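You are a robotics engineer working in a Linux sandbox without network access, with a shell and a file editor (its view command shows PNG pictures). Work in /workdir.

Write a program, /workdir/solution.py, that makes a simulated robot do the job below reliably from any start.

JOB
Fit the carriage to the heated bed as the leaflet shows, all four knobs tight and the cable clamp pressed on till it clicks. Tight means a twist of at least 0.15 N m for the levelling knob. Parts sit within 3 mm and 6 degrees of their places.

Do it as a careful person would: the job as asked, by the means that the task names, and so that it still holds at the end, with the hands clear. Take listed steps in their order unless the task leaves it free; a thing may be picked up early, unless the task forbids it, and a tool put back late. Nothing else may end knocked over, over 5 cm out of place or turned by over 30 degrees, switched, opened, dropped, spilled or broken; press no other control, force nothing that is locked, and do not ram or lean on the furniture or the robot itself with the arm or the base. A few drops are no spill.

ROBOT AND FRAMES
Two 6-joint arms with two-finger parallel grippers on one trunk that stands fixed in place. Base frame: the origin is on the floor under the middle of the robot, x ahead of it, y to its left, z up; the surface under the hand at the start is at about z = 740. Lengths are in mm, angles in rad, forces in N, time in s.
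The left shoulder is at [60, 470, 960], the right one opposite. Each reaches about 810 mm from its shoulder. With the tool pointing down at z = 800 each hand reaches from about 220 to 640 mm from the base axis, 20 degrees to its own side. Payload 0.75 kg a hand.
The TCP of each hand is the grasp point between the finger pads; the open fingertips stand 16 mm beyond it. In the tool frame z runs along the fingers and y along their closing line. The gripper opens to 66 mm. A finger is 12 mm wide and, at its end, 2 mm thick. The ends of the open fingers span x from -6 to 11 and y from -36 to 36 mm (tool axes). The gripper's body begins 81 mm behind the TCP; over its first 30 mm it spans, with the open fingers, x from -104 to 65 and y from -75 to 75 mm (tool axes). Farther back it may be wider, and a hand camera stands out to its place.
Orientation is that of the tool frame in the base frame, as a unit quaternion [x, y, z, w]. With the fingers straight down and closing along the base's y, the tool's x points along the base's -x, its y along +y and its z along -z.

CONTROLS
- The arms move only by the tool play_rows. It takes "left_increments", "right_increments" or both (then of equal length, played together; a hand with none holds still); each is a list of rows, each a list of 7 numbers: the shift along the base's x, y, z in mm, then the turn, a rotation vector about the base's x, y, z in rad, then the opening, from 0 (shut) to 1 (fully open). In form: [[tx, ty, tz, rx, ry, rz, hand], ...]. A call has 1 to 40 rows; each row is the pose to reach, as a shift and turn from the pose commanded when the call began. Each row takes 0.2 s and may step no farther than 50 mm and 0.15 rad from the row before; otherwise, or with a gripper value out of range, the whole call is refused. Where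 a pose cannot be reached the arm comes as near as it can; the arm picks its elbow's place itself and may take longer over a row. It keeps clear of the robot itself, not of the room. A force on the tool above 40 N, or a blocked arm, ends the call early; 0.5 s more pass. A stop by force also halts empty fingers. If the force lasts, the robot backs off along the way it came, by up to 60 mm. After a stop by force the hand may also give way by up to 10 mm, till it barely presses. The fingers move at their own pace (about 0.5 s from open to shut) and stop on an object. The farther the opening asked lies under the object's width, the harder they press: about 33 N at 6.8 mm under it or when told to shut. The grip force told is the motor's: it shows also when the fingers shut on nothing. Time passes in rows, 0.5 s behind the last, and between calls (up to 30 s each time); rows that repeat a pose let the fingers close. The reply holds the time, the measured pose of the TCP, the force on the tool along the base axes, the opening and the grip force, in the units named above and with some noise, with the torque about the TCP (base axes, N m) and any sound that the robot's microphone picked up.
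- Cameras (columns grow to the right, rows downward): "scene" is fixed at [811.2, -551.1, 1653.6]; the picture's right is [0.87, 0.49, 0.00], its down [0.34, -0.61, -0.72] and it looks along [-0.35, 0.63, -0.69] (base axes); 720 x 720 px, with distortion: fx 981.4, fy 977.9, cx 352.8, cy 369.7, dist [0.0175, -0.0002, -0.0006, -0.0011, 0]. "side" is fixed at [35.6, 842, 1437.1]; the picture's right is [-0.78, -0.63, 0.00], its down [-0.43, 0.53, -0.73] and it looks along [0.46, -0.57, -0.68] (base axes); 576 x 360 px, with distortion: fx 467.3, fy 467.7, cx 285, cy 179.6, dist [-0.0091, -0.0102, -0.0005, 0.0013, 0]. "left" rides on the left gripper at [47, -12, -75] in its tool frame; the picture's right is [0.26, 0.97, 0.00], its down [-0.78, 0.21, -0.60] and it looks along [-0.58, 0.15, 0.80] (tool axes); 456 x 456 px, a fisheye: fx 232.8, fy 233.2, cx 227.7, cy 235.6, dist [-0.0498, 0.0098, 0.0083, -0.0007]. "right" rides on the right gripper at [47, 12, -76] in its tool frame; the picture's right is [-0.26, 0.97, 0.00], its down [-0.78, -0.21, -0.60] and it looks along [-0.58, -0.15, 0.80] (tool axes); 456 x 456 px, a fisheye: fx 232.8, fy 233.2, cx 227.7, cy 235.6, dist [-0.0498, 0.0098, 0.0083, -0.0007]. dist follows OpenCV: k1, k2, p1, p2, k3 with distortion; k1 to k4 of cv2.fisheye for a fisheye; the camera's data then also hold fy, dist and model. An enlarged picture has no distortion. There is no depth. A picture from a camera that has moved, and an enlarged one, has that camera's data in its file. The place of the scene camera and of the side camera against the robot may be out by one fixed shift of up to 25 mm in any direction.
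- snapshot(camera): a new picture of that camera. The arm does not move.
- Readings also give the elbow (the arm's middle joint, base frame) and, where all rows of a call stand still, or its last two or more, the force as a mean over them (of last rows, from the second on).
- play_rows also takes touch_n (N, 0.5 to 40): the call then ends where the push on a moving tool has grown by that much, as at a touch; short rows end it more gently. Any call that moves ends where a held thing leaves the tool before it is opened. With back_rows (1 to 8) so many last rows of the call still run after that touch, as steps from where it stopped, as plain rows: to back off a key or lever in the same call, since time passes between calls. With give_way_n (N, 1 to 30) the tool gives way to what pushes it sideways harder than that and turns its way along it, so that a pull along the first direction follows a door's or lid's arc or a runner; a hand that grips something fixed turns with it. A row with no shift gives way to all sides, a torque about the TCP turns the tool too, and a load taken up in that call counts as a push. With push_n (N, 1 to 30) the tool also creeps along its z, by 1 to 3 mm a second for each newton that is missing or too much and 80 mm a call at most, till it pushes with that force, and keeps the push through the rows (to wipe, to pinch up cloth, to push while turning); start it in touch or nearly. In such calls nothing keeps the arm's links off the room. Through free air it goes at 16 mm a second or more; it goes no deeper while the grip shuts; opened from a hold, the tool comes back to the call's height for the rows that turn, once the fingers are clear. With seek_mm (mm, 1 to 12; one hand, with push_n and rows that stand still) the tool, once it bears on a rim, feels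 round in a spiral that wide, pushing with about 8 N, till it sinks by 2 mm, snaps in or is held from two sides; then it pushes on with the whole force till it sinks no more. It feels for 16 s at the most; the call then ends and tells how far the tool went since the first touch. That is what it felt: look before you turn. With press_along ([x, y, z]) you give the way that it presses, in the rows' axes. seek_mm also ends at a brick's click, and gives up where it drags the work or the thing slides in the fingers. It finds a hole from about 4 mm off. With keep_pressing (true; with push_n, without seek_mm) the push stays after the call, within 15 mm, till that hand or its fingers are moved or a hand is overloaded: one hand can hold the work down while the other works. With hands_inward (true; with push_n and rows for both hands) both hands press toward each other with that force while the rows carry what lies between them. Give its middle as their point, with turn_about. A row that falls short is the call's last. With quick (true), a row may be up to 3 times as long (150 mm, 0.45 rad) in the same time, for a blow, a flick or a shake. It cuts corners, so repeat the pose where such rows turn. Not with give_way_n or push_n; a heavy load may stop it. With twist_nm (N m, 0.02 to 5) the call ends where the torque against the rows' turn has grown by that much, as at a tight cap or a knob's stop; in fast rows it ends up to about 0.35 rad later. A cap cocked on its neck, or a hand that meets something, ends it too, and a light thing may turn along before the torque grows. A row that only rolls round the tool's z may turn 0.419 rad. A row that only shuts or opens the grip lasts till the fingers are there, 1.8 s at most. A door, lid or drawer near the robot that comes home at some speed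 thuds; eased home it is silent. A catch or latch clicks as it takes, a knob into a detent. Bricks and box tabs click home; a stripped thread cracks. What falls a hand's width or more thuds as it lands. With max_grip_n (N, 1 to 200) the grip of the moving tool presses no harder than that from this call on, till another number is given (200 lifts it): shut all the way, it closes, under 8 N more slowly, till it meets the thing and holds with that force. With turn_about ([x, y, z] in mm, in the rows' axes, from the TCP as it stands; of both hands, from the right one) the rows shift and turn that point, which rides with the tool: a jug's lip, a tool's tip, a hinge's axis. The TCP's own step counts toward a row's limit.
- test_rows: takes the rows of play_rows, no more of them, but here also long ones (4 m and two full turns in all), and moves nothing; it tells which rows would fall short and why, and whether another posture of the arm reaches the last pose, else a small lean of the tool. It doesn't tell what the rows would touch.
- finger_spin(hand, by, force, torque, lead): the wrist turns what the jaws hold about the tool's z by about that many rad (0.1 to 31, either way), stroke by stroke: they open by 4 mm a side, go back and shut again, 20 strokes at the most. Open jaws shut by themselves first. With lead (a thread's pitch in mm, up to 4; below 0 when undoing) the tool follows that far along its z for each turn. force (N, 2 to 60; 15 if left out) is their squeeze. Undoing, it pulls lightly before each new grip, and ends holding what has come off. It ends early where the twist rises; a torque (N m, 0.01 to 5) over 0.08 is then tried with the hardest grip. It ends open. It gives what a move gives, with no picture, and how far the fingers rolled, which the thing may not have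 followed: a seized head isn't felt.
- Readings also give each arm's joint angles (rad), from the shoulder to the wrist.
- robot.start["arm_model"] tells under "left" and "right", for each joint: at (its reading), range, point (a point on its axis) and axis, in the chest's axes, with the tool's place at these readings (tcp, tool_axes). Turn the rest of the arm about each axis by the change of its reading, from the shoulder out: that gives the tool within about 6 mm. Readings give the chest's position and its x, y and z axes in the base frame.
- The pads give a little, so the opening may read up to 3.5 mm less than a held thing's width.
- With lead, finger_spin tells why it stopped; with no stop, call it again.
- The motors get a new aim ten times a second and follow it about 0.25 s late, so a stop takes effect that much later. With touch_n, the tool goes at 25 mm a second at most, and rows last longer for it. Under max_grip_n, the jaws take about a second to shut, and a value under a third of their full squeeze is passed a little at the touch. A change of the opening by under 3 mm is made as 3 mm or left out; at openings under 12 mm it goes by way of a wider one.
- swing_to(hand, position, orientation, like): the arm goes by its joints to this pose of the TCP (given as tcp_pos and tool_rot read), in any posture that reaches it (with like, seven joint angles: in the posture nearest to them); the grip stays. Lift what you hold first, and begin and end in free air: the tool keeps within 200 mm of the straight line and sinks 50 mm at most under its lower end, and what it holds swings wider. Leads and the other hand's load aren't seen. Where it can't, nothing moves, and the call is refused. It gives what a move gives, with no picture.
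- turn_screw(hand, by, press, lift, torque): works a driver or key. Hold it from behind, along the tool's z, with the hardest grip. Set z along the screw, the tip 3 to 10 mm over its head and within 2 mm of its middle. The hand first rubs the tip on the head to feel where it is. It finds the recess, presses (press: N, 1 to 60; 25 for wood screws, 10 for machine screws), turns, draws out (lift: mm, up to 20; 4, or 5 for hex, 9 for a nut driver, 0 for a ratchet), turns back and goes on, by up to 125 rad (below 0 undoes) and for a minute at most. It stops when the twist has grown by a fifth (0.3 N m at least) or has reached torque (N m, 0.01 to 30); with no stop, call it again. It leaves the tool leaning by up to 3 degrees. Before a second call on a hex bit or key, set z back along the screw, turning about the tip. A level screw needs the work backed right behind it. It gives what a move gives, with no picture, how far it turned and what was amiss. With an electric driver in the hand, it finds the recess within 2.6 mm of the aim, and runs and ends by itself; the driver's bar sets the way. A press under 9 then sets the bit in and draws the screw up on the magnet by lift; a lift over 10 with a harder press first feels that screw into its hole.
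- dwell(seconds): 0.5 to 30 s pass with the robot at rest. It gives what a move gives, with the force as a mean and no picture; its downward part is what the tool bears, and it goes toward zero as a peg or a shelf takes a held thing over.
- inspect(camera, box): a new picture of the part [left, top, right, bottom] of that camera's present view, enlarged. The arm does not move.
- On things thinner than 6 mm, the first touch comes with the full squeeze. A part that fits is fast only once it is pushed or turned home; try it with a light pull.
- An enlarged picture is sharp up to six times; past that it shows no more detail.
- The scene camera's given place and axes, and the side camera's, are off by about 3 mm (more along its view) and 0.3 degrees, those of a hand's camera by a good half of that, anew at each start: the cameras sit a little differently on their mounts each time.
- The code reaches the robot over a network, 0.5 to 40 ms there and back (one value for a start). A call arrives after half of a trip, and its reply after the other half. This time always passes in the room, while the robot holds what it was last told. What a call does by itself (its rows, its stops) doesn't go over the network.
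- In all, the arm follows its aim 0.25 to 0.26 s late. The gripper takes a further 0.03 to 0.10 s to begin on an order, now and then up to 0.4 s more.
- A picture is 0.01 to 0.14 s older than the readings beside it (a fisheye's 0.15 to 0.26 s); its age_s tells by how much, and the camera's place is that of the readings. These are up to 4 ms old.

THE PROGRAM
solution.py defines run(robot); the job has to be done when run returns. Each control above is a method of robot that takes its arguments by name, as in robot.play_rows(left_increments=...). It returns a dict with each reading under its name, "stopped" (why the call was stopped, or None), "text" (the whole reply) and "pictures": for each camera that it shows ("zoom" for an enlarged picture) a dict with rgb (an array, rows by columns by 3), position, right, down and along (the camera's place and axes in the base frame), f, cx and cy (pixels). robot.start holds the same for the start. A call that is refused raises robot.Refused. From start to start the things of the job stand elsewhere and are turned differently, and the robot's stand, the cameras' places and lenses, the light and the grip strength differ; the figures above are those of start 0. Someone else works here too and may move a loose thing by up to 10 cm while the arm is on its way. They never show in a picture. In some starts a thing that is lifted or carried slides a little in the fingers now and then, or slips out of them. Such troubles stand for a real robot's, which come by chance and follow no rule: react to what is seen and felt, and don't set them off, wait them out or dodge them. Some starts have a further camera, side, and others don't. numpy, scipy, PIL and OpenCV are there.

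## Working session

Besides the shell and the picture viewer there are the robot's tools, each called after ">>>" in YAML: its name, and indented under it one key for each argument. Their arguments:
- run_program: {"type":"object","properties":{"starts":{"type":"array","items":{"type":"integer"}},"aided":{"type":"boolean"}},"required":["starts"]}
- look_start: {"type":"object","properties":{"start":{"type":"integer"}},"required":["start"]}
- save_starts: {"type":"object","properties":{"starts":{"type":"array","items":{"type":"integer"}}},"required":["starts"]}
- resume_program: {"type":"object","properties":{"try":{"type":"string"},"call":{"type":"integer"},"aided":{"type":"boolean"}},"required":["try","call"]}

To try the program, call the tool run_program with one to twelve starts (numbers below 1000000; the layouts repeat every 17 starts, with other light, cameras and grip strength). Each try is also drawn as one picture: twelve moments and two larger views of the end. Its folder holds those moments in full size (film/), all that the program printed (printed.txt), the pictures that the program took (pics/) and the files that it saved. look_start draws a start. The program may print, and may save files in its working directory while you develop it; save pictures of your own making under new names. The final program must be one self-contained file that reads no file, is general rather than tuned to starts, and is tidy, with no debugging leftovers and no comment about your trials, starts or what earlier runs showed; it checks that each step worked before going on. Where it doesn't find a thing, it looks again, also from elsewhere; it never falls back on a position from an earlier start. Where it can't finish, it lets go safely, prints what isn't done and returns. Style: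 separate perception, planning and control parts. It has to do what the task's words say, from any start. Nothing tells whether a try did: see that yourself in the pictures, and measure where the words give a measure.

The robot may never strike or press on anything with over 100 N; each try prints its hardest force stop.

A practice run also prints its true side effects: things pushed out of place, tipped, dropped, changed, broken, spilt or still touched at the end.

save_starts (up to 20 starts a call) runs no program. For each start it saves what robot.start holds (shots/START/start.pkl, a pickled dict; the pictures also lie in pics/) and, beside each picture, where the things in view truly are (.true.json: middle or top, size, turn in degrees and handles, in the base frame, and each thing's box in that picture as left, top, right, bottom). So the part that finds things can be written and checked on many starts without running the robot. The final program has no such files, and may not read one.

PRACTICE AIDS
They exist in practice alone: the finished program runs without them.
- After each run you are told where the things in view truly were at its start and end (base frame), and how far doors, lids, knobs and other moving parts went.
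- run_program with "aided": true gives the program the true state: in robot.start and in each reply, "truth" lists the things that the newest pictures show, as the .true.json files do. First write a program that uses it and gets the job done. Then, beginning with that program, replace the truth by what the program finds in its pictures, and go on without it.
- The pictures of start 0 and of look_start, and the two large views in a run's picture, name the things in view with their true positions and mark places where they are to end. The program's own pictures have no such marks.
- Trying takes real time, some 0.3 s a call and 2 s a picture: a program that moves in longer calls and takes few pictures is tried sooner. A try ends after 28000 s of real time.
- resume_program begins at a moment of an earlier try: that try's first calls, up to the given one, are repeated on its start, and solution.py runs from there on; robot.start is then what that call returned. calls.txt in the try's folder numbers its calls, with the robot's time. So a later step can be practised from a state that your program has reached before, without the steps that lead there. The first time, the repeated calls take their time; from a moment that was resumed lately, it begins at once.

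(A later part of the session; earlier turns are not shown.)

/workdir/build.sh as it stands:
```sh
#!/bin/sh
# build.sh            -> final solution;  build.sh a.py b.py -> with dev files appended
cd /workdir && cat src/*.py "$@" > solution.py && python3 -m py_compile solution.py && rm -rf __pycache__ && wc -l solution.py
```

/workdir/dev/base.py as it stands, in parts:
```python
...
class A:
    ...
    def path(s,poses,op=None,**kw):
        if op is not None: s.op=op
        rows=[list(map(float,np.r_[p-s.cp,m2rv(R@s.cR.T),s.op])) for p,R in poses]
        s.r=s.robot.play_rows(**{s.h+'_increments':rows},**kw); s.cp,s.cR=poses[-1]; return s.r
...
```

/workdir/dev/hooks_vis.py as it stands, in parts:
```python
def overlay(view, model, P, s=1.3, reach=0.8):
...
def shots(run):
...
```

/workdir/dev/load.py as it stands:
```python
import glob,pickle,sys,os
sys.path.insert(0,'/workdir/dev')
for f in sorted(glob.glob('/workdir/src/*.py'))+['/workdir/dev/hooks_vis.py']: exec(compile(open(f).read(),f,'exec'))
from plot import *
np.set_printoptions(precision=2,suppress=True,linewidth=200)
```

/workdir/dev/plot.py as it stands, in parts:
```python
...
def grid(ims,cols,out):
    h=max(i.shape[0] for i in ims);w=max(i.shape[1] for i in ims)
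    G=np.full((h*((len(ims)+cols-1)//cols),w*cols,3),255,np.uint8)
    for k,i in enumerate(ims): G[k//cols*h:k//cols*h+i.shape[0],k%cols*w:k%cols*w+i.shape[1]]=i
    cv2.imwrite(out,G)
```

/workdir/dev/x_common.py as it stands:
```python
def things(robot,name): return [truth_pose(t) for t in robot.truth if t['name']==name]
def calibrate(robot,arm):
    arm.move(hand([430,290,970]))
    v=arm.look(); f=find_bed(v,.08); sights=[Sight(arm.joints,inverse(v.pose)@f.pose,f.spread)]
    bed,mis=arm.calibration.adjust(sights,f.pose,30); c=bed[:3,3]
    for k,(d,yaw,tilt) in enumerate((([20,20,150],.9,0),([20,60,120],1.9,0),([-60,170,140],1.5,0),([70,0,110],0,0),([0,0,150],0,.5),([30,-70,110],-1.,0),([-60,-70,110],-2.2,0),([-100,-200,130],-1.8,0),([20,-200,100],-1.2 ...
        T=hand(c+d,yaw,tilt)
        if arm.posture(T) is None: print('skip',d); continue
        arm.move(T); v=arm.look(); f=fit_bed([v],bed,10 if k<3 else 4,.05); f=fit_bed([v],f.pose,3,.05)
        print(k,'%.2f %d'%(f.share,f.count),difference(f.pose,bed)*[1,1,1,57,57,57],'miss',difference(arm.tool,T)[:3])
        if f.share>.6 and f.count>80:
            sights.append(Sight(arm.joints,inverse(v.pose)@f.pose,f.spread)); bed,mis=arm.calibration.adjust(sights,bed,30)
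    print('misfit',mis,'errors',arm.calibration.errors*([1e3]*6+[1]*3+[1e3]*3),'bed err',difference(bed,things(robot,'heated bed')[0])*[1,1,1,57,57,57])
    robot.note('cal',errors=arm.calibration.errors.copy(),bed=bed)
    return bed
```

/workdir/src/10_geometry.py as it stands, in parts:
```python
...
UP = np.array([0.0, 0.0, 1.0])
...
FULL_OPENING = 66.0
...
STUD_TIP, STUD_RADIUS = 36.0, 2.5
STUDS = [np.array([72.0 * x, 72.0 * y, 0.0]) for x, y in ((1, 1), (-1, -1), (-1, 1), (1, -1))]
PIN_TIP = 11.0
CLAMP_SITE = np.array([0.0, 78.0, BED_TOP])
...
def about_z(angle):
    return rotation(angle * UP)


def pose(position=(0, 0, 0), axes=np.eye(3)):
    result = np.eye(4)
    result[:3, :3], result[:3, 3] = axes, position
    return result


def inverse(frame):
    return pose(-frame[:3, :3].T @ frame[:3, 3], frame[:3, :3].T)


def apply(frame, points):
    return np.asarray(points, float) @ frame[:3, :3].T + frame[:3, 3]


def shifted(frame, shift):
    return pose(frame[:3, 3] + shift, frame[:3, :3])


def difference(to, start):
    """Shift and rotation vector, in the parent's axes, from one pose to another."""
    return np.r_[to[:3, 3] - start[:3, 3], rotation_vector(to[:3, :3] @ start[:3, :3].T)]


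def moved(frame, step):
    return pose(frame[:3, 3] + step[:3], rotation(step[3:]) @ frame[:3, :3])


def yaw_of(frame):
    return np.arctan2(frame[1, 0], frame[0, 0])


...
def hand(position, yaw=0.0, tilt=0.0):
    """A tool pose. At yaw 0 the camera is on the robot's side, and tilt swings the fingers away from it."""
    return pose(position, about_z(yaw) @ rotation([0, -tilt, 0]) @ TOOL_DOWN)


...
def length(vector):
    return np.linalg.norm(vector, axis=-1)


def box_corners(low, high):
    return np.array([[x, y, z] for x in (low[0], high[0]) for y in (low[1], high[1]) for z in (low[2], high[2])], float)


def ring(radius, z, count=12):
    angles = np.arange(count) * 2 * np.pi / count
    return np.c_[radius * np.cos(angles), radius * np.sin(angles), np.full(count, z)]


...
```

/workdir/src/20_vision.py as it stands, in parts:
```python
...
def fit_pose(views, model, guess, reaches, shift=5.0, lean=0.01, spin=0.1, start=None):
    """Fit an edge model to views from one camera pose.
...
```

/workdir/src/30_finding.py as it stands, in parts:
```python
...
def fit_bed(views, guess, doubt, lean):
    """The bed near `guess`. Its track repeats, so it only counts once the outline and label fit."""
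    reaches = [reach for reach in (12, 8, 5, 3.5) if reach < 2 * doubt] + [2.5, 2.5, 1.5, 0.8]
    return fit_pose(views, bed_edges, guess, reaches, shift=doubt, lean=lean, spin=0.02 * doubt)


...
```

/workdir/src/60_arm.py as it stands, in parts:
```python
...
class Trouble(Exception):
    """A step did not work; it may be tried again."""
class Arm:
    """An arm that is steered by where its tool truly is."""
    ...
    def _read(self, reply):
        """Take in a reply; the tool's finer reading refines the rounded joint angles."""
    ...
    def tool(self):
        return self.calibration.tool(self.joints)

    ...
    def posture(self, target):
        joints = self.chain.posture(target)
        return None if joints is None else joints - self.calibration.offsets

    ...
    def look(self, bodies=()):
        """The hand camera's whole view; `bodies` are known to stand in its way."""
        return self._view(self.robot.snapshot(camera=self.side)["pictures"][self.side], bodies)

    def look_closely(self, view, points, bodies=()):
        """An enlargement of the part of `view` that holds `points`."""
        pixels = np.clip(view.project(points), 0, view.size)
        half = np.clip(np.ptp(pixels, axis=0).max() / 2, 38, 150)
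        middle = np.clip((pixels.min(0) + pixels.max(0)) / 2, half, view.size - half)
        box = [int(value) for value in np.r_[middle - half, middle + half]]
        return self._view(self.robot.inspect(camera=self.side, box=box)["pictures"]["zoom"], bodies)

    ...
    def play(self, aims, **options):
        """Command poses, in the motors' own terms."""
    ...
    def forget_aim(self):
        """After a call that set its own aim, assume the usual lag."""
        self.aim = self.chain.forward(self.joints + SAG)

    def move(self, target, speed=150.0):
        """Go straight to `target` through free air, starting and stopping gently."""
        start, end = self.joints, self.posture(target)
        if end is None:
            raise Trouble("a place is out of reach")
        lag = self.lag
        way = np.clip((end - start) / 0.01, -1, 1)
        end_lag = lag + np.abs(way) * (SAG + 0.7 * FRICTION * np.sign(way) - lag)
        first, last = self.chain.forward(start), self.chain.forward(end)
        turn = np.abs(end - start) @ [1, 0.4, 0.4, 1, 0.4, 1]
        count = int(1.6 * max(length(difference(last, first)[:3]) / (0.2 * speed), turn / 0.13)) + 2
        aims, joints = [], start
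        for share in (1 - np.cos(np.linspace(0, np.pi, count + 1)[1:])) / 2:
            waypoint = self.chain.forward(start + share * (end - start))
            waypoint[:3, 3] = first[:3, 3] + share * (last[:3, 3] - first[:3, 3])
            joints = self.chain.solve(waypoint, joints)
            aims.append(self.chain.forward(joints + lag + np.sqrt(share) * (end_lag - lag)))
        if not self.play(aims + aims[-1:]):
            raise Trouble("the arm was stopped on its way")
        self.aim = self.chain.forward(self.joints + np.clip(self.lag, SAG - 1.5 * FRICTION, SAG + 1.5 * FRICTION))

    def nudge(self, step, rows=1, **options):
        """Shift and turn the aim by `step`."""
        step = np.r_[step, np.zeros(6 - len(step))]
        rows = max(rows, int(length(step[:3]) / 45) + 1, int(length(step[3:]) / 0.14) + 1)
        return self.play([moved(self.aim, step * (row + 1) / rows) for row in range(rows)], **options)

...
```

View /workdir/v/a.png

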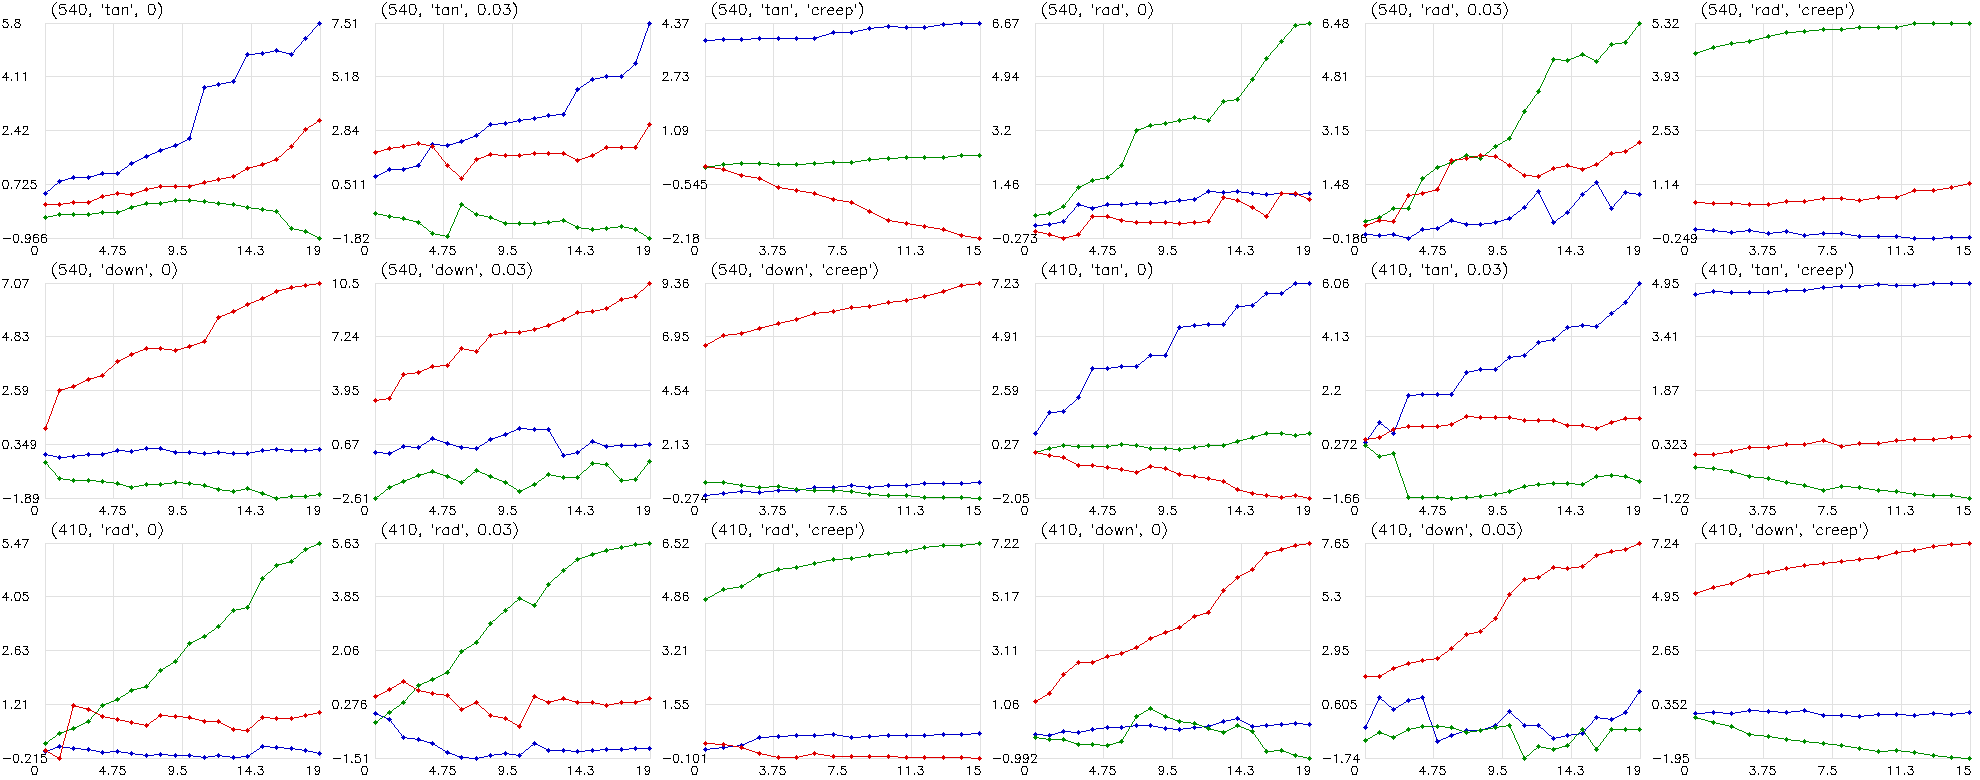

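```bash
cd /workdir/dev && cat > t21.py <<'E'
from load import *
S=shots('010_start16'); print([(i,s[0]) for i,s in enumerate(S)])
ims=[]
M={'clamp_edges':clamp_edges,'spacer_edges':spacer_edges,'knob_edges':knob_edges,'carriage_edges':carriage_edges}
for i in (0,1,3,len(S)//2,len(S)//2+1,len(S)//2+2,len(S)-2,len(S)-1):
    t,P,V,r=S[i]; o=overlay(V[1],M[t],P,s=480/V[1].size[0]); ims.append(o)
grid(ims,4,'../v/a.png')
E
python3 t21.py
```

```text
[(0, 'clamp_edges'), (1, 'clamp_edges'), (2, 'clamp_edges'), (3, 'clamp_edges'), (4, 'clamp_edges'), (5, 'clamp_edges'), (6, 'clamp_edges'), (7, 'clamp_edges'), (8, 'clamp_edges'), (9, 'clamp_edges'), (10, 'spacer_edges'), (11, 'spacer_edges'), (12, 'spacer_edges'), (13, 'spacer_edges'), (14, 'spacer_edges'), (15, 'spacer_edges'), (16, 'spacer_edges'), (17, 'spacer_edges'), (18, 'spacer_edges'), (19, 'spacer_edges'), (20, 'spacer_edges'), (21, 'spacer_edges'), (22, 'spacer_edges'), (23, 'spacer_edges'), (24, 'spacer_edges'), (25, 'spacer_edges'), (26, 'spacer_edges'), (27, 'spacer_edges'), (28, 'spacer_edges'), (29, 'spacer_edges'), (30, 'spacer_edges'), (31, 'spacer_edges'), (32, 'spacer_edges'), (33, 'spacer_edges'), (34, 'spacer_edges'), (35, 'spacer_edges'), (36, 'spacer_edges'), (37, 'spacer_edges'), (38, 'spacer_edges'), (39, 'spacer_edges'), (40, 'spacer_edges'), (41, 'spacer_edges'), (42, 'spacer_edges'), (43, 'spacer_edges'), (44, 'spacer_edges'), (45, 'spacer_edges'), (46, 'spacer_edges'), (47, 'spacer_edges'), (48, 'spacer_edges'), (49, 'spacer_edges'), (50, 'carriage_edges'), (51, 'carriage_edges'), (52, 'carriage_edges'), (53, 'carriage_edges'), (54, 'carriage_edges'), (55, 'carriage_edges'), (56, 'carriage_edges'), (57, 'knob_edges'), (58, 'knob_edges'), (59, 'knob_edges'), (60, 'knob_edges'), (61, 'knob_edges'),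 (62, 'knob_edges'), (63, 'knob_edges'), (64, 'knob_edges'), (65, 'knob_edges'), (66, 'knob_edges'), (67, 'knob_edges'), (68, 'knob_edges'), (69, 'knob_edges'), (70, 'knob_edges'), (71, 'knob_edges'), (72, 'knob_edges'), (73, 'knob_edges'), (74, 'knob_edges'), (75, 'knob_edges'), (76, 'knob_edges')]
```

View /workdir/v/a.png

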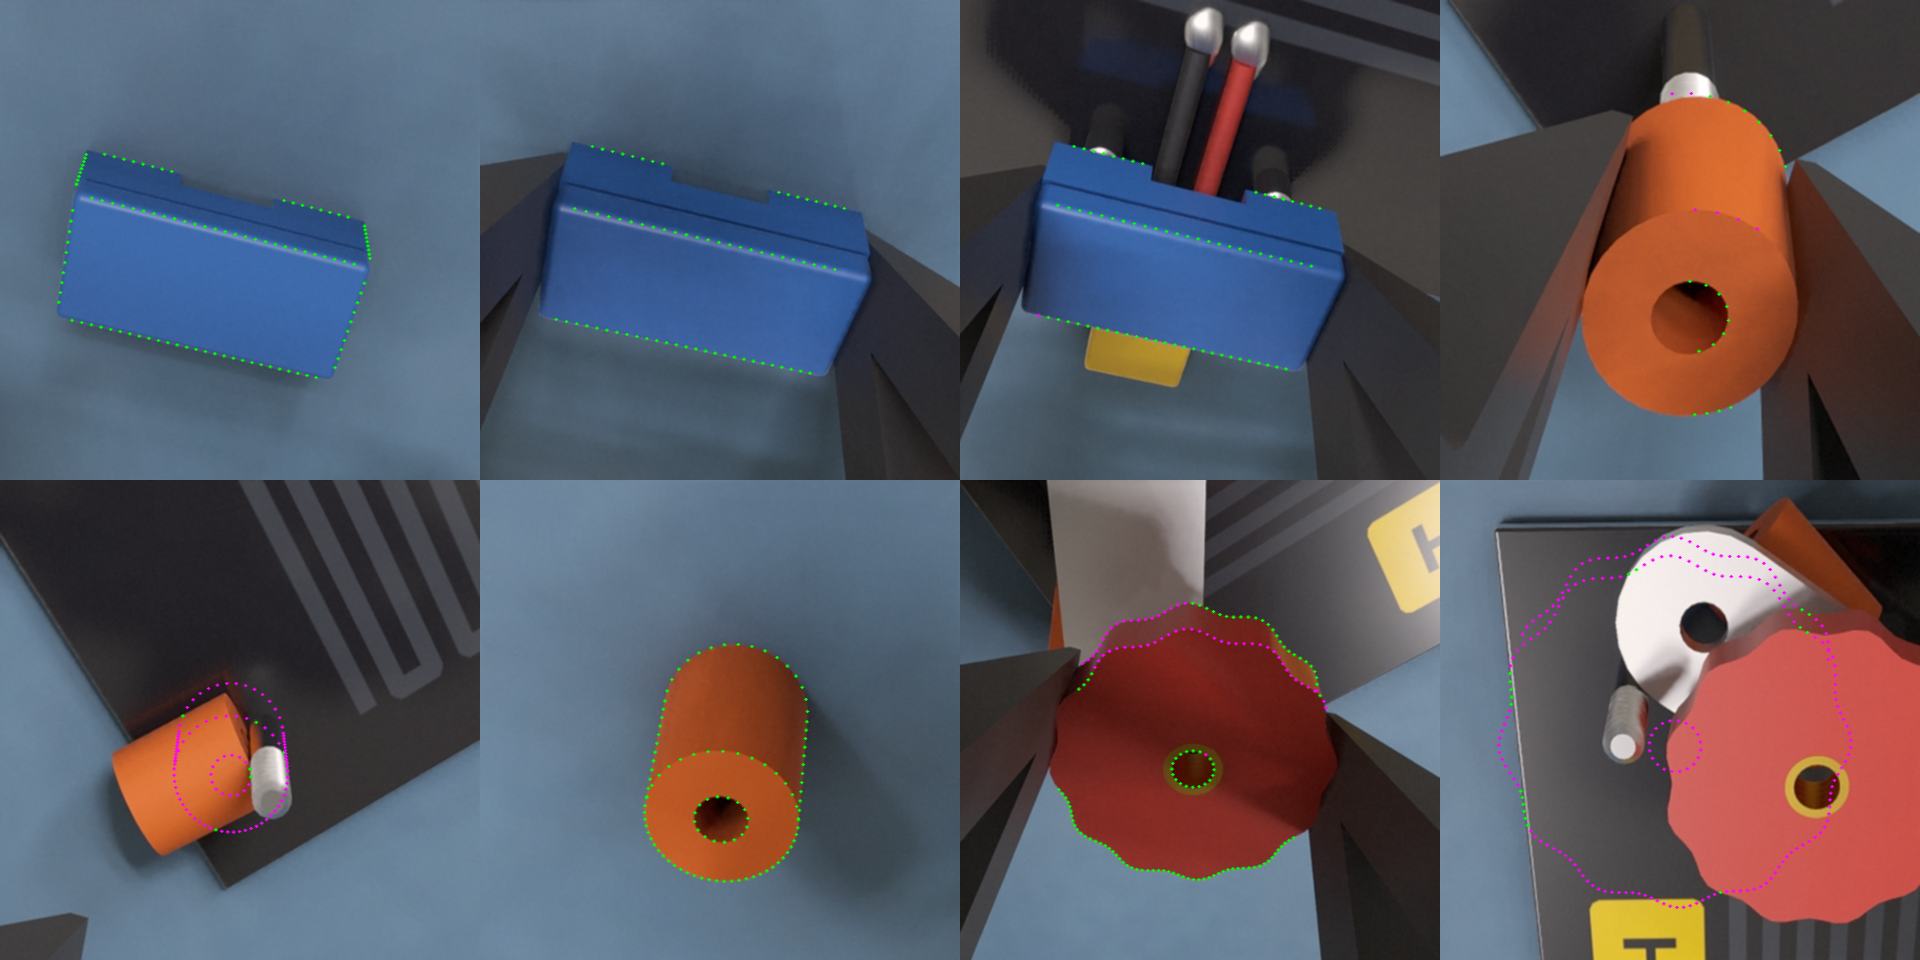

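```bash
cd /workdir && python3 - <<'E'
import re
s=open('src/60_arm.py').read()
a=s.index('    def nudge(')
s=s[:a]+'''    def nudge(self, step, **options):
        """Shift and turn the aim by a small step, and let the arm come to rest."""
        step = np.r_[step, np.zeros(6 - len(step))]
        rows = int(max(length(step[:3]) / 2.5, length(step[3:]) / 0.05)) + 1
        aims = [moved(self.aim, step * (row + 1) / rows) for row in range(rows)]
        return self.play(aims + aims[-1:], **options)

    def settle(self, target, across=0.5, upright=1.0, turn=0.01, tries=30):
        """Sink to `target` down a narrowing funnel, in steps small enough for the joints' friction."""
        for _ in range(tries):
            error = difference(target, self.tool)
            off, height, twist = length(error[:2]), -error[2], length(error[3:])
            if off < across and twist < turn and -upright - 1 < height < upright:
                return True
            step = 0.5 * error
            step[:2] *= off > 0.6 * across
            step[3:] *= twist > 0.6 * turn
            step[2] *= height < -upright - 1 or (height > upright and off < across + 0.25 * height)
            if not self.nudge(np.clip(step, -8, 8)):
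                raise Trouble("the arm met something")
        return False

    def set_opening(self, opening, **options):
        self.opening = float(np.clip(opening, 0, FULL_OPENING))
        self.play([self.aim] * 3, **options)
'''
s=s.replace('self.play(aims + aims[-1:]):\n            raise Trouble("the arm was','self.play(aims + aims[-1:] * 2):\n            raise Trouble("the arm was')
open('src/60_arm.py','w').write(s)
E
cat > dev/hooks_rec.py <<'E'


import pickle, time, traceback, sys, os
np.set_printoptions(precision=2,suppress=True,linewidth=200)
REPLAY=None
def _unpack(r):
    r=dict(r); r['pictures']={c:dict(p,rgb=cv2.imdecode(np.frombuffer(p['rgb'],np.uint8),1)) for c,p in r.get('pictures',{}).items()}; return r
class Rec:
    def __init__(s,robot):
        s.robot=robot; s.Refused=robot.Refused; s.log=[]; s.old=[]; s.n=-1
        if REPLAY:
            s.old=[x for x in pickle.load(open('/workdir/runs/%s/log.pkl'%REPLAY[0],'rb')) if x[0]!='note'][:REPLAY[1]+1]
            s.start=_unpack(s.old.pop(0)[2])
        else: s.start=robot.start
        s.truth=s.start.get('truth'); s.keep('start',{},s.start)
    def keep(s,n,k,r):
        r=dict(r); r['pictures']={c:dict(p,rgb=cv2.imencode('.png',p['rgb'])[1].tobytes()) for c,p in r.get('pictures',{}).items()}
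        s.log.append((n,k,r)); s.n+=1
    def __getattr__(s,n):
        def f(**k):
            if s.old:
                n0,k0,r=s.old.pop(0); r=_unpack(r)
                if n0!=n: raise RuntimeError('replay differs at %d: %s %s'%(s.n+1,n0,n))
                for a in k:
                    if 'increments' in a and abs(np.array(k[a][-1])-k0[a][-1]).max()>.02: print('replay drift at',s.n+1)
                if not s.old: print('--- live ---')
            else: r=getattr(s.robot,n)(**k)
            s.keep(n,k,r)
            if r.get('truth'): s.truth=r['truth']
            return r
        return f
    def note(s,name,**k): s.log.append(('note',name,k))
    def save(s): pickle.dump(s.log,open('log.pkl','wb'))
def truth_pose(t):
    P=pose(t['centre'],about_z(np.radians(t['yaw']))); P[2,3]=t['foot_top_z'][0]
    return P@pose([0,-13,0]) if t['name']=='heated bed' else P
def run(robot0):
    robot=Rec(robot0); t0=time.time(); out=sys.stdout; sys.stdout=open('trace.txt','w')
    try: experiment(robot)
    except Exception: traceback.print_exc(file=out)
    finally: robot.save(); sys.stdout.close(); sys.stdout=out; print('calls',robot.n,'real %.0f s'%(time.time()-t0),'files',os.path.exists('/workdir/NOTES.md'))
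E
cat > dev/e10.py <<'E'
def experiment(robot):
    L=Arm(robot,'left'); R=Arm(robot,'right'); T0=list(robot.truth); S={}
    R.move(hand([260,-400,1020]))
    S['bed']=calibrate(robot,L); fix=S['bed']@inverse([truth_pose(t) for t in T0 if t['name']=='heated bed'][0])
    D=[1,1,1,57.3,57.3,57.3]
    def say(*a): print('[%d %.0f]'%(robot.n,L.reply['clock']),*a)
    def tr(name,near):
        c=[t for t in robot.truth if t['name']==name]
        t=min(c,key=lambda t:length(apply(fix,t['centre'])-near)) if c else None
        return t and (t['centre'],t['yaw'],t['tilt'])
    def text(): return ' | '.join(l for l in L.reply['text'].split('\n') if not l.startswith(('right','chest','left_tcp','left_tool','left_joint','left_elbow','clock')))
    def zoomfit(v,model,P,size,held=False,**k):
        views=[L.look_closely(v,apply(P,box_corners([-size,-size,0],[size,size,18])))]+([v] if size>30 else [])
        if held and size<30: views[0].shadows=[]
        f=fit_pose(views,model,P,[5,3,2,1,.6],**k); robot.note('fit',P=f.pose,tag=model.__name__,views=[(x.pose,x.shadows) for x in ([v,views[0]])]); return f
    def pick(name,model,size,width,tip,yaw_rel=None,margin=14,grip=200):
        L.move(hand([400,150,930]) if name!='bed carriage' else hand([400,450,930])); L.look()
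        c=[fix@P for P in things(robot,name) if name=='bed carriage' or length(P[:2,3]-(inverse(fix)@S['bed'])[:2,3])>115]
        P=min(c,key=lambda P:length(P[:2,3]-[60,470]))
        others=[apply(fix,t['centre']) for t in robot.truth if 5<length(apply(fix,t['centre'])[:2]-P[:2,3])<80]
        yaw=yaw_of(P)+yaw_rel if yaw_rel is not None else max(np.arange(-1.5,1.5,.2),key=lambda y:min([99]+[length(o[:2]-P[:2,3]-s*28*about_z(y)[:2,1]) for o in others for s in(1,-1)])-abs(y))
        for tilt in (0,.1,.2,.3,.4,.5):
            if yaw_rel is None and tilt: yaw=np.arctan2(P[1,3]-470,P[0,3]-60)
            G=lambda P:hand(P[:3,3]+[0,0,tip]+(16*np.cos(tilt)+6*np.sin(tilt))*UP-about_z(yaw)[:,0]*9*np.sin(tilt),yaw,tilt)
            if L.posture(shifted(G(P),about_z(yaw)[:,0]*4)) is not None: break
        L.opening=width+margin; L.move(shifted(G(P),[0,0,50])); v=L.look()
        P=min([fix@X for X in things(robot,name)],key=lambda X:length(X[:3,3]-P[:3,3]))
        if length(P[:2,3]-L.tool[:2,3])>20: return pick(name,model,size,width,tip,yaw_rel,margin,grip)
        f=zoomfit(v,model,P,size,lean=.003,spin=.1); say('pick',name,'tilt',tilt,'%.2f %d'%(f.share,f.count),difference(f.pose,P)*D); P=f.pose
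        if yaw_rel is not None: yaw=yaw_of(P)+yaw_rel
        L.move(shifted(G(P),[0,0,28]),60); n=robot.n; ok=L.settle(G(P),.8,1,.015)
        say(' at',ok,robot.n-n,difference(L.tool,G(P))*D); held=inverse(L.tool)@P; held[1,3]=0
        L.set_opening(0,max_grip_n=grip); say(' width',L.width,L.reply['left_grasp_force'],difference(L.tool,G(P))*D)
        f=zoomfit(L.look(),model,L.tool@held,size,True,lean=.03,spin=.1); say(' in hand','%.2f %d'%(f.share,f.count),difference(inverse(L.tool)@f.pose,held)*D,held[:3,3]); held=inverse(L.tool)@f.pose
        L.move(shifted(L.tool,[0,0,55]),80); say(' lifted',L.width)
        return held
    def place(name,model,size,held,site,tipz,yaw,round_=True):
        def goal(h):
            g=S['bed']@pose([site[0],site[1],h]); 
            if round_:
                for d in(0,.3,-.3,.6,-.6):
                    T=g@inverse(held); tz=T[:3,1]; g2=g@pose(axes=about_z(yaw+d-np.arctan2(-tz[0],tz[1])))
                    if L.posture(g2@inverse(held)) is not None: return g2
            return g
        hover=tipz+3
        L.move(shifted(goal(hover)@inverse(held),[0,0,max(25,55-hover)]),120); L.move(shifted(goal(hover)@inverse(held),[0,0,14]),60)
        for it in range(5):
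            body=[apply(L.tool@held,np.vstack([ring(size,0),ring(size,18)]))] if size<30 else []
            v=L.look(body); b=fit_bed([v],S['bed'],2,.01); v.shadows=v.shadows[:2]
            f=zoomfit(v,model,L.tool@held,size,True,lean=.02,spin=.05); h2=inverse(L.tool)@f.pose
            say(' bed %.2f %d'%(b.share,b.count),difference(b.pose,S['bed'])*D,'part %.2f %d'%(f.share,f.count),difference(h2,held)*D); held=h2; S['bed']=b.pose
            e=difference(goal(hover),f.pose); say('  err',e*D,L.width)
            if length(e[:2])<.7 and abs(e[2])<2.5 and it: break
            n=robot.n; ok=L.settle(goal(hover)@inverse(held)@pose(),.5,1.,.015 if round_ else .006); say('  settle',ok,robot.n-n)
        return goal(tipz)@inverse(held),held
    def descend(T,held,depth):
        best=None
        for i in range(70):
            e=difference(T@held,L.tool@held); lag=L.tool[2,3]-L.aim[2,3]; best=lag if best is None or e[2]<0 else best
            print('    d %.1f lat'%e[2],e[:2],e[3:]*57.3,'lag %.1f'%(lag-best),L.reply['left_ft_force'],text() if 'sound' in L.reply['text'] else '')
            if e[2]>depth or lag-best>9: return e[2]
            off=length(e[:2]); lat=.5*e[:2]*(off>(.25 if e[2]<3 else .6))
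            L.nudge(np.r_[lat,-((.8 if off<.5 or e[2]>1 else 0) if e[2]<4 else 2.4),0,0,.5*e[5]*(e[2]<3)])
    def release(width):
        L.set_opening(width+14); L.move(shifted(L.tool,[0,0,60]),80); v=L.look(); return v
    def seek(T,F=8):
        L.play([L.aim]*2,push_n=F,press_along=[0,0,-1],seek_mm=3); L.forget_aim(); say('seek',difference(T,L.tool)*D,text())
    bedyaw=yaw_of(S['bed'])
    held=pick('cable clamp',clamp_edges,21,36,4,np.pi/2)
    T,held=place('cable clamp',clamp_edges,21,held,CLAMP_SITE,PIN_TIP,0,False); d=descend(T,held,12)
    zoomfit(L.look(),clamp_edges,L.tool@held,21,True,lean=.1); say(tr('cable clamp',T[:3,3]))
    for F in(8,16,25):
        L.play([L.aim]*8,push_n=F,press_along=[0,0,-1]); L.forget_aim(); say('push',F,difference(T,L.tool)*D,text())
        zoomfit(L.look(),clamp_edges,L.tool@held,21,True,lean=.1); say(tr('cable clamp',T[:3,3]))
        if 'click' in text(): break
    v=release(36); say(tr('cable clamp',T[:3,3])); zoomfit(v,clamp_edges,S['bed']@pose(CLAMP_SITE),21)
    for stud in STUDS:
        held=pick('silicone spacer',spacer_edges,10,16,4,grip=10)
        T,held=place('silicone spacer',spacer_edges,10,held,stud,STUD_TIP,np.arctan2(stud[1],stud[0])+bedyaw); d=descend(T,held,35)
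        if d is None or d<6: seek(T)
        v=release(16); say(tr('silicone spacer',T[:3,3])); zoomfit(v,spacer_edges,S['bed']@pose(stud+[0,0,3]),10)
    held=pick('bed carriage',carriage_edges,50,10,10,np.pi/2,10)
    T,held=place('bed carriage',carriage_edges,50,held,[0,0],STUD_TIP,0,False); d=descend(T,held,20)
    if d is None or d<6: seek(T)
    v=release(6); say(tr('bed carriage',T[:3,3])); zoomfit(v,carriage_edges,S['bed']@pose([0,0,21]),50)
    for stud in STUDS[:2]:
        held=pick('levelling knob',knob_edges,21,37,4)
        T,held=place('levelling knob',knob_edges,21,held,stud,STUD_TIP,np.arctan2(stud[1],stud[0])+bedyaw); descend(T,held,14)
        for i in range(4):
            say('before spin',L.joints); r=robot.finger_spin(hand='left',by=31,force=15,torque=.25,lead=.8); L._read(r); L.forget_aim(); say('spin',difference(T,L.tool)*D,text()); L.opening=L.width
            L.look(); say(tr('levelling knob',T[:3,3]),tr('heated bed',T[:3,3]))
            if 'twist' in r['text'] or 'tight' in r['text']: break
        v=release(37); zoomfit(v,knob_edges,S['bed']@pose(stud+[0,0,25]),21)
    L.move(hand([400,300,1000]))
E
sed -i 's/(\[-100,-200,130\],-1.8,0),(\[20,-200,100\],-1.2,0.),(\[60,-220,110\],-.8,.5)/([-110,-190,200],-2.3,0),([0,-200,180],-1.8,0.),([-60,-120,200],2.2,.0)/' dev/x_common.py
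./build.sh dev/hooks_rec.py dev/x_common.py dev/e10.py
```

```text
976 solution.py
```

>>> run_program:
  starts: [16]
  aided: true

```text
start 16: the program ran to its end; ended at 80 s after 30 calls; force stops 0; side effects: none; picture: runs/014_start16/film.png
truly, at the start (base frame, mm): heated bed middle [472.0, 296.0, 758.0], turned -98.0 degrees; bed carriage middle [481.0, 538.0, 752.0], turned -83.0 degrees; silicone spacer middle [314.0, 170.0, 749.0], turned -112.0 degrees; silicone spacer middle [354.0, 66.0, 749.0], turned -120.0 degrees; silicone spacer middle [440.0, -43.0, 749.0], turned -109.0 degrees; silicone spacer middle [300.0, -11.0, 749.0], turned -120.0 degrees; cable clamp middle [478.0, 55.0, 747.0], turned -87.0 degrees; levelling knob middle [421.0, 110.0, 747.0], turned -86.0 degrees; levelling knob middle [410.0, 23.0, 747.0], turned -109.0 degrees; levelling knob middle [541.0, 113.0, 747.0], turned -98.0 degrees; levelling knob middle [604.0, 112.0, 747.0], turned -102.0 degrees; terminal block middle [370.0, -280.0, 750.0], turned -90.0 degrees; plug-in relay middle [370.0, -335.0, 751.0], turned -90.0 degrees; plug-in relay middle [370.0, -390.0, 751.0], turned -90.0 degrees; main board middle [490.0, -370.0, 752.0], turned -90.0 degrees
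truly, at the end (base frame, mm): heated bed middle [472.0, 296.0, 758.0], turned -98.0 degrees; bed carriage middle [481.0, 538.0, 752.0], turned -83.0 degrees; silicone spacer middle [314.0, 170.0, 749.0], turned -112.0 degrees; silicone spacer middle [354.0, 66.0, 749.0], turned -120.0 degrees; silicone spacer middle [440.0, -43.0, 749.0], turned -109.0 degrees; silicone spacer middle [300.0, -11.0, 749.0], turned -120.0 degrees; cable clamp middle [565.0, 35.0, 747.0], turned -87.0 degrees; levelling knob middle [421.0, 110.0, 747.0], turned -86.0 degrees; levelling knob middle [410.0, 23.0, 747.0], turned -109.0 degrees; levelling knob middle [541.0, 113.0, 747.0], turned -98.0 degrees; levelling knob middle [604.0, 112.0, 747.0], turned -102.0 degrees; plug-in relay middle [370.0, -390.0, 751.0], turned -90.0 degrees; plug-in relay middle [370.0, -335.0, 751.0], turned -90.0 degrees; main board middle [490.0, -370.0, 752.0], turned -90.0 degrees; controller casing middle [490.0, -530.0, 769.0], turned -90.0 degrees
Traceback (most recent call last):
  File "solution.py", line 864, in run
    try: experiment(robot)
         ~~~~~~~~~~^^^^^^^
  File "solution.py", line 951, in experiment
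    held=pick('cable clamp',clamp_edges,21,36,4,np.pi/2)
  File "solution.py", line 910, in pick
    if length(P[:2,3]-L.tool[:2,3])>20: return pick(name,model,size,width,tip,yaw_rel,margin,grip)
                                               ~~~~^^^^^^^^^^^^^^^^^^^^^^^^^^^^^^^^^^^^^^^^^^^^^^^
  File "solution.py", line 908, in pick
    L.opening=width+margin; L.move(shifted(G(P),[0,0,50])); v=L.look()
                            ~~~~~~^^^^^^^^^^^^^^^^^^^^^^^^
  File "solution.py", line 784, in move
    raise Trouble("a place is out of reach")
<run_path>.Trouble: a place is out of reach
calls 30 real 41 s files True
```

>>> run_program:
  starts: [33,50]
  aided: true

```text
start 33: the program ran to its end; ended at 972 s after 838 calls; force stops 0; side effects: none; picture: runs/015_start33/film.png
truly, at the start (base frame, mm): heated bed middle [472.0, 296.0, 758.0], turned -98.0 degrees; bed carriage middle [481.0, 538.0, 752.0], turned -83.0 degrees; silicone spacer middle [314.0, 170.0, 749.0], turned -112.0 degrees; silicone spacer middle [354.0, 66.0, 749.0], turned -120.0 degrees; silicone spacer middle [440.0, -43.0, 749.0], turned -109.0 degrees; silicone spacer middle [300.0, -11.0, 749.0], turned -120.0 degrees; cable clamp middle [478.0, 55.0, 747.0], turned -87.0 degrees; levelling knob middle [421.0, 110.0, 747.0], turned -86.0 degrees; levelling knob middle [410.0, 23.0, 747.0], turned -109.0 degrees; levelling knob middle [541.0, 113.0, 747.0], turned -98.0 degrees; levelling knob middle [604.0, 112.0, 747.0], turned -102.0 degrees; terminal block middle [370.0, -280.0, 750.0], turned -90.0 degrees; leaflet middle [796.0, 363.0, 873.0], turned -82.0 degrees; plug-in relay middle [370.0, -335.0, 751.0], turned -90.0 degrees; plug-in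 relay middle [370.0, -390.0, 751.0], turned -90.0 degrees
truly, at the end (base frame, mm): heated bed middle [470.0, 294.0, 758.0], turned -97.0 degrees; bed carriage middle [457.0, 295.0, 773.0], turned -97.0 degrees; silicone spacer middle [520.0, 216.0, 752.0], turned -162.0 degrees; silicone spacer middle [395.0, 376.0, 752.0], turned 61.0 degrees; silicone spacer middle [378.0, 233.0, 752.0], turned 151.0 degrees; silicone spacer middle [538.0, 358.0, 752.0], turned -74.0 degrees; cable clamp middle [535.0, 286.0, 750.0], turned -97.0 degrees; levelling knob middle [335.0, 352.0, 747.0], turned 33.0 degrees; levelling knob middle [410.0, 23.0, 747.0], turned -109.0 degrees; levelling knob middle [541.0, 113.0, 747.0], turned -98.0 degrees; levelling knob middle [604.0, 112.0, 747.0], turned -102.0 degrees; plug-in relay middle [370.0, -390.0, 751.0], turned -90.0 degrees; plug-in relay middle [370.0, -335.0, 751.0], turned -90.0 degrees; terminal block middle [370.0, -280.0, 750.0], turned -90.0 degrees; controller casing middle [490.0, -530.0, 769.0], turned -90.0 degrees; main board middle [490.0, -370.0, 752.0], turned -90.0 degrees
calls 838 real 914 s files True

start 50: the program ran to its end; ended at 1161 s after 938 calls; force stops 0; side effects: none; picture: runs/015_start50/film.png
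truly, at the start (base frame, mm): heated bed middle [472.0, 296.0, 758.0], turned -98.0 degrees; bed carriage middle [481.0, 538.0, 752.0], turned -83.0 degrees; silicone spacer middle [314.0, 170.0, 749.0], turned -112.0 degrees; silicone spacer middle [354.0, 66.0, 749.0], turned -120.0 degrees; silicone spacer middle [440.0, -43.0, 749.0], turned -109.0 degrees; silicone spacer middle [300.0, -11.0, 749.0], turned -120.0 degrees; cable clamp middle [478.0, 55.0, 747.0], turned -87.0 degrees; levelling knob middle [421.0, 110.0, 747.0], turned -86.0 degrees; levelling knob middle [410.0, 23.0, 747.0], turned -109.0 degrees; levelling knob middle [541.0, 113.0, 747.0], turned -98.0 degrees; levelling knob middle [604.0, 112.0, 747.0], turned -102.0 degrees; terminal block middle [370.0, -280.0, 750.0], turned -90.0 degrees; plug-in relay middle [370.0, -335.0, 751.0], turned -90.0 degrees; leaflet middle [796.0, 363.0, 873.0], turned -82.0 degrees; plug-in relay middle [370.0, -390.0, 751.0], turned -90.0 degrees
truly, at the end (base frame, mm): 
calls 938 real 1087 s files True
```

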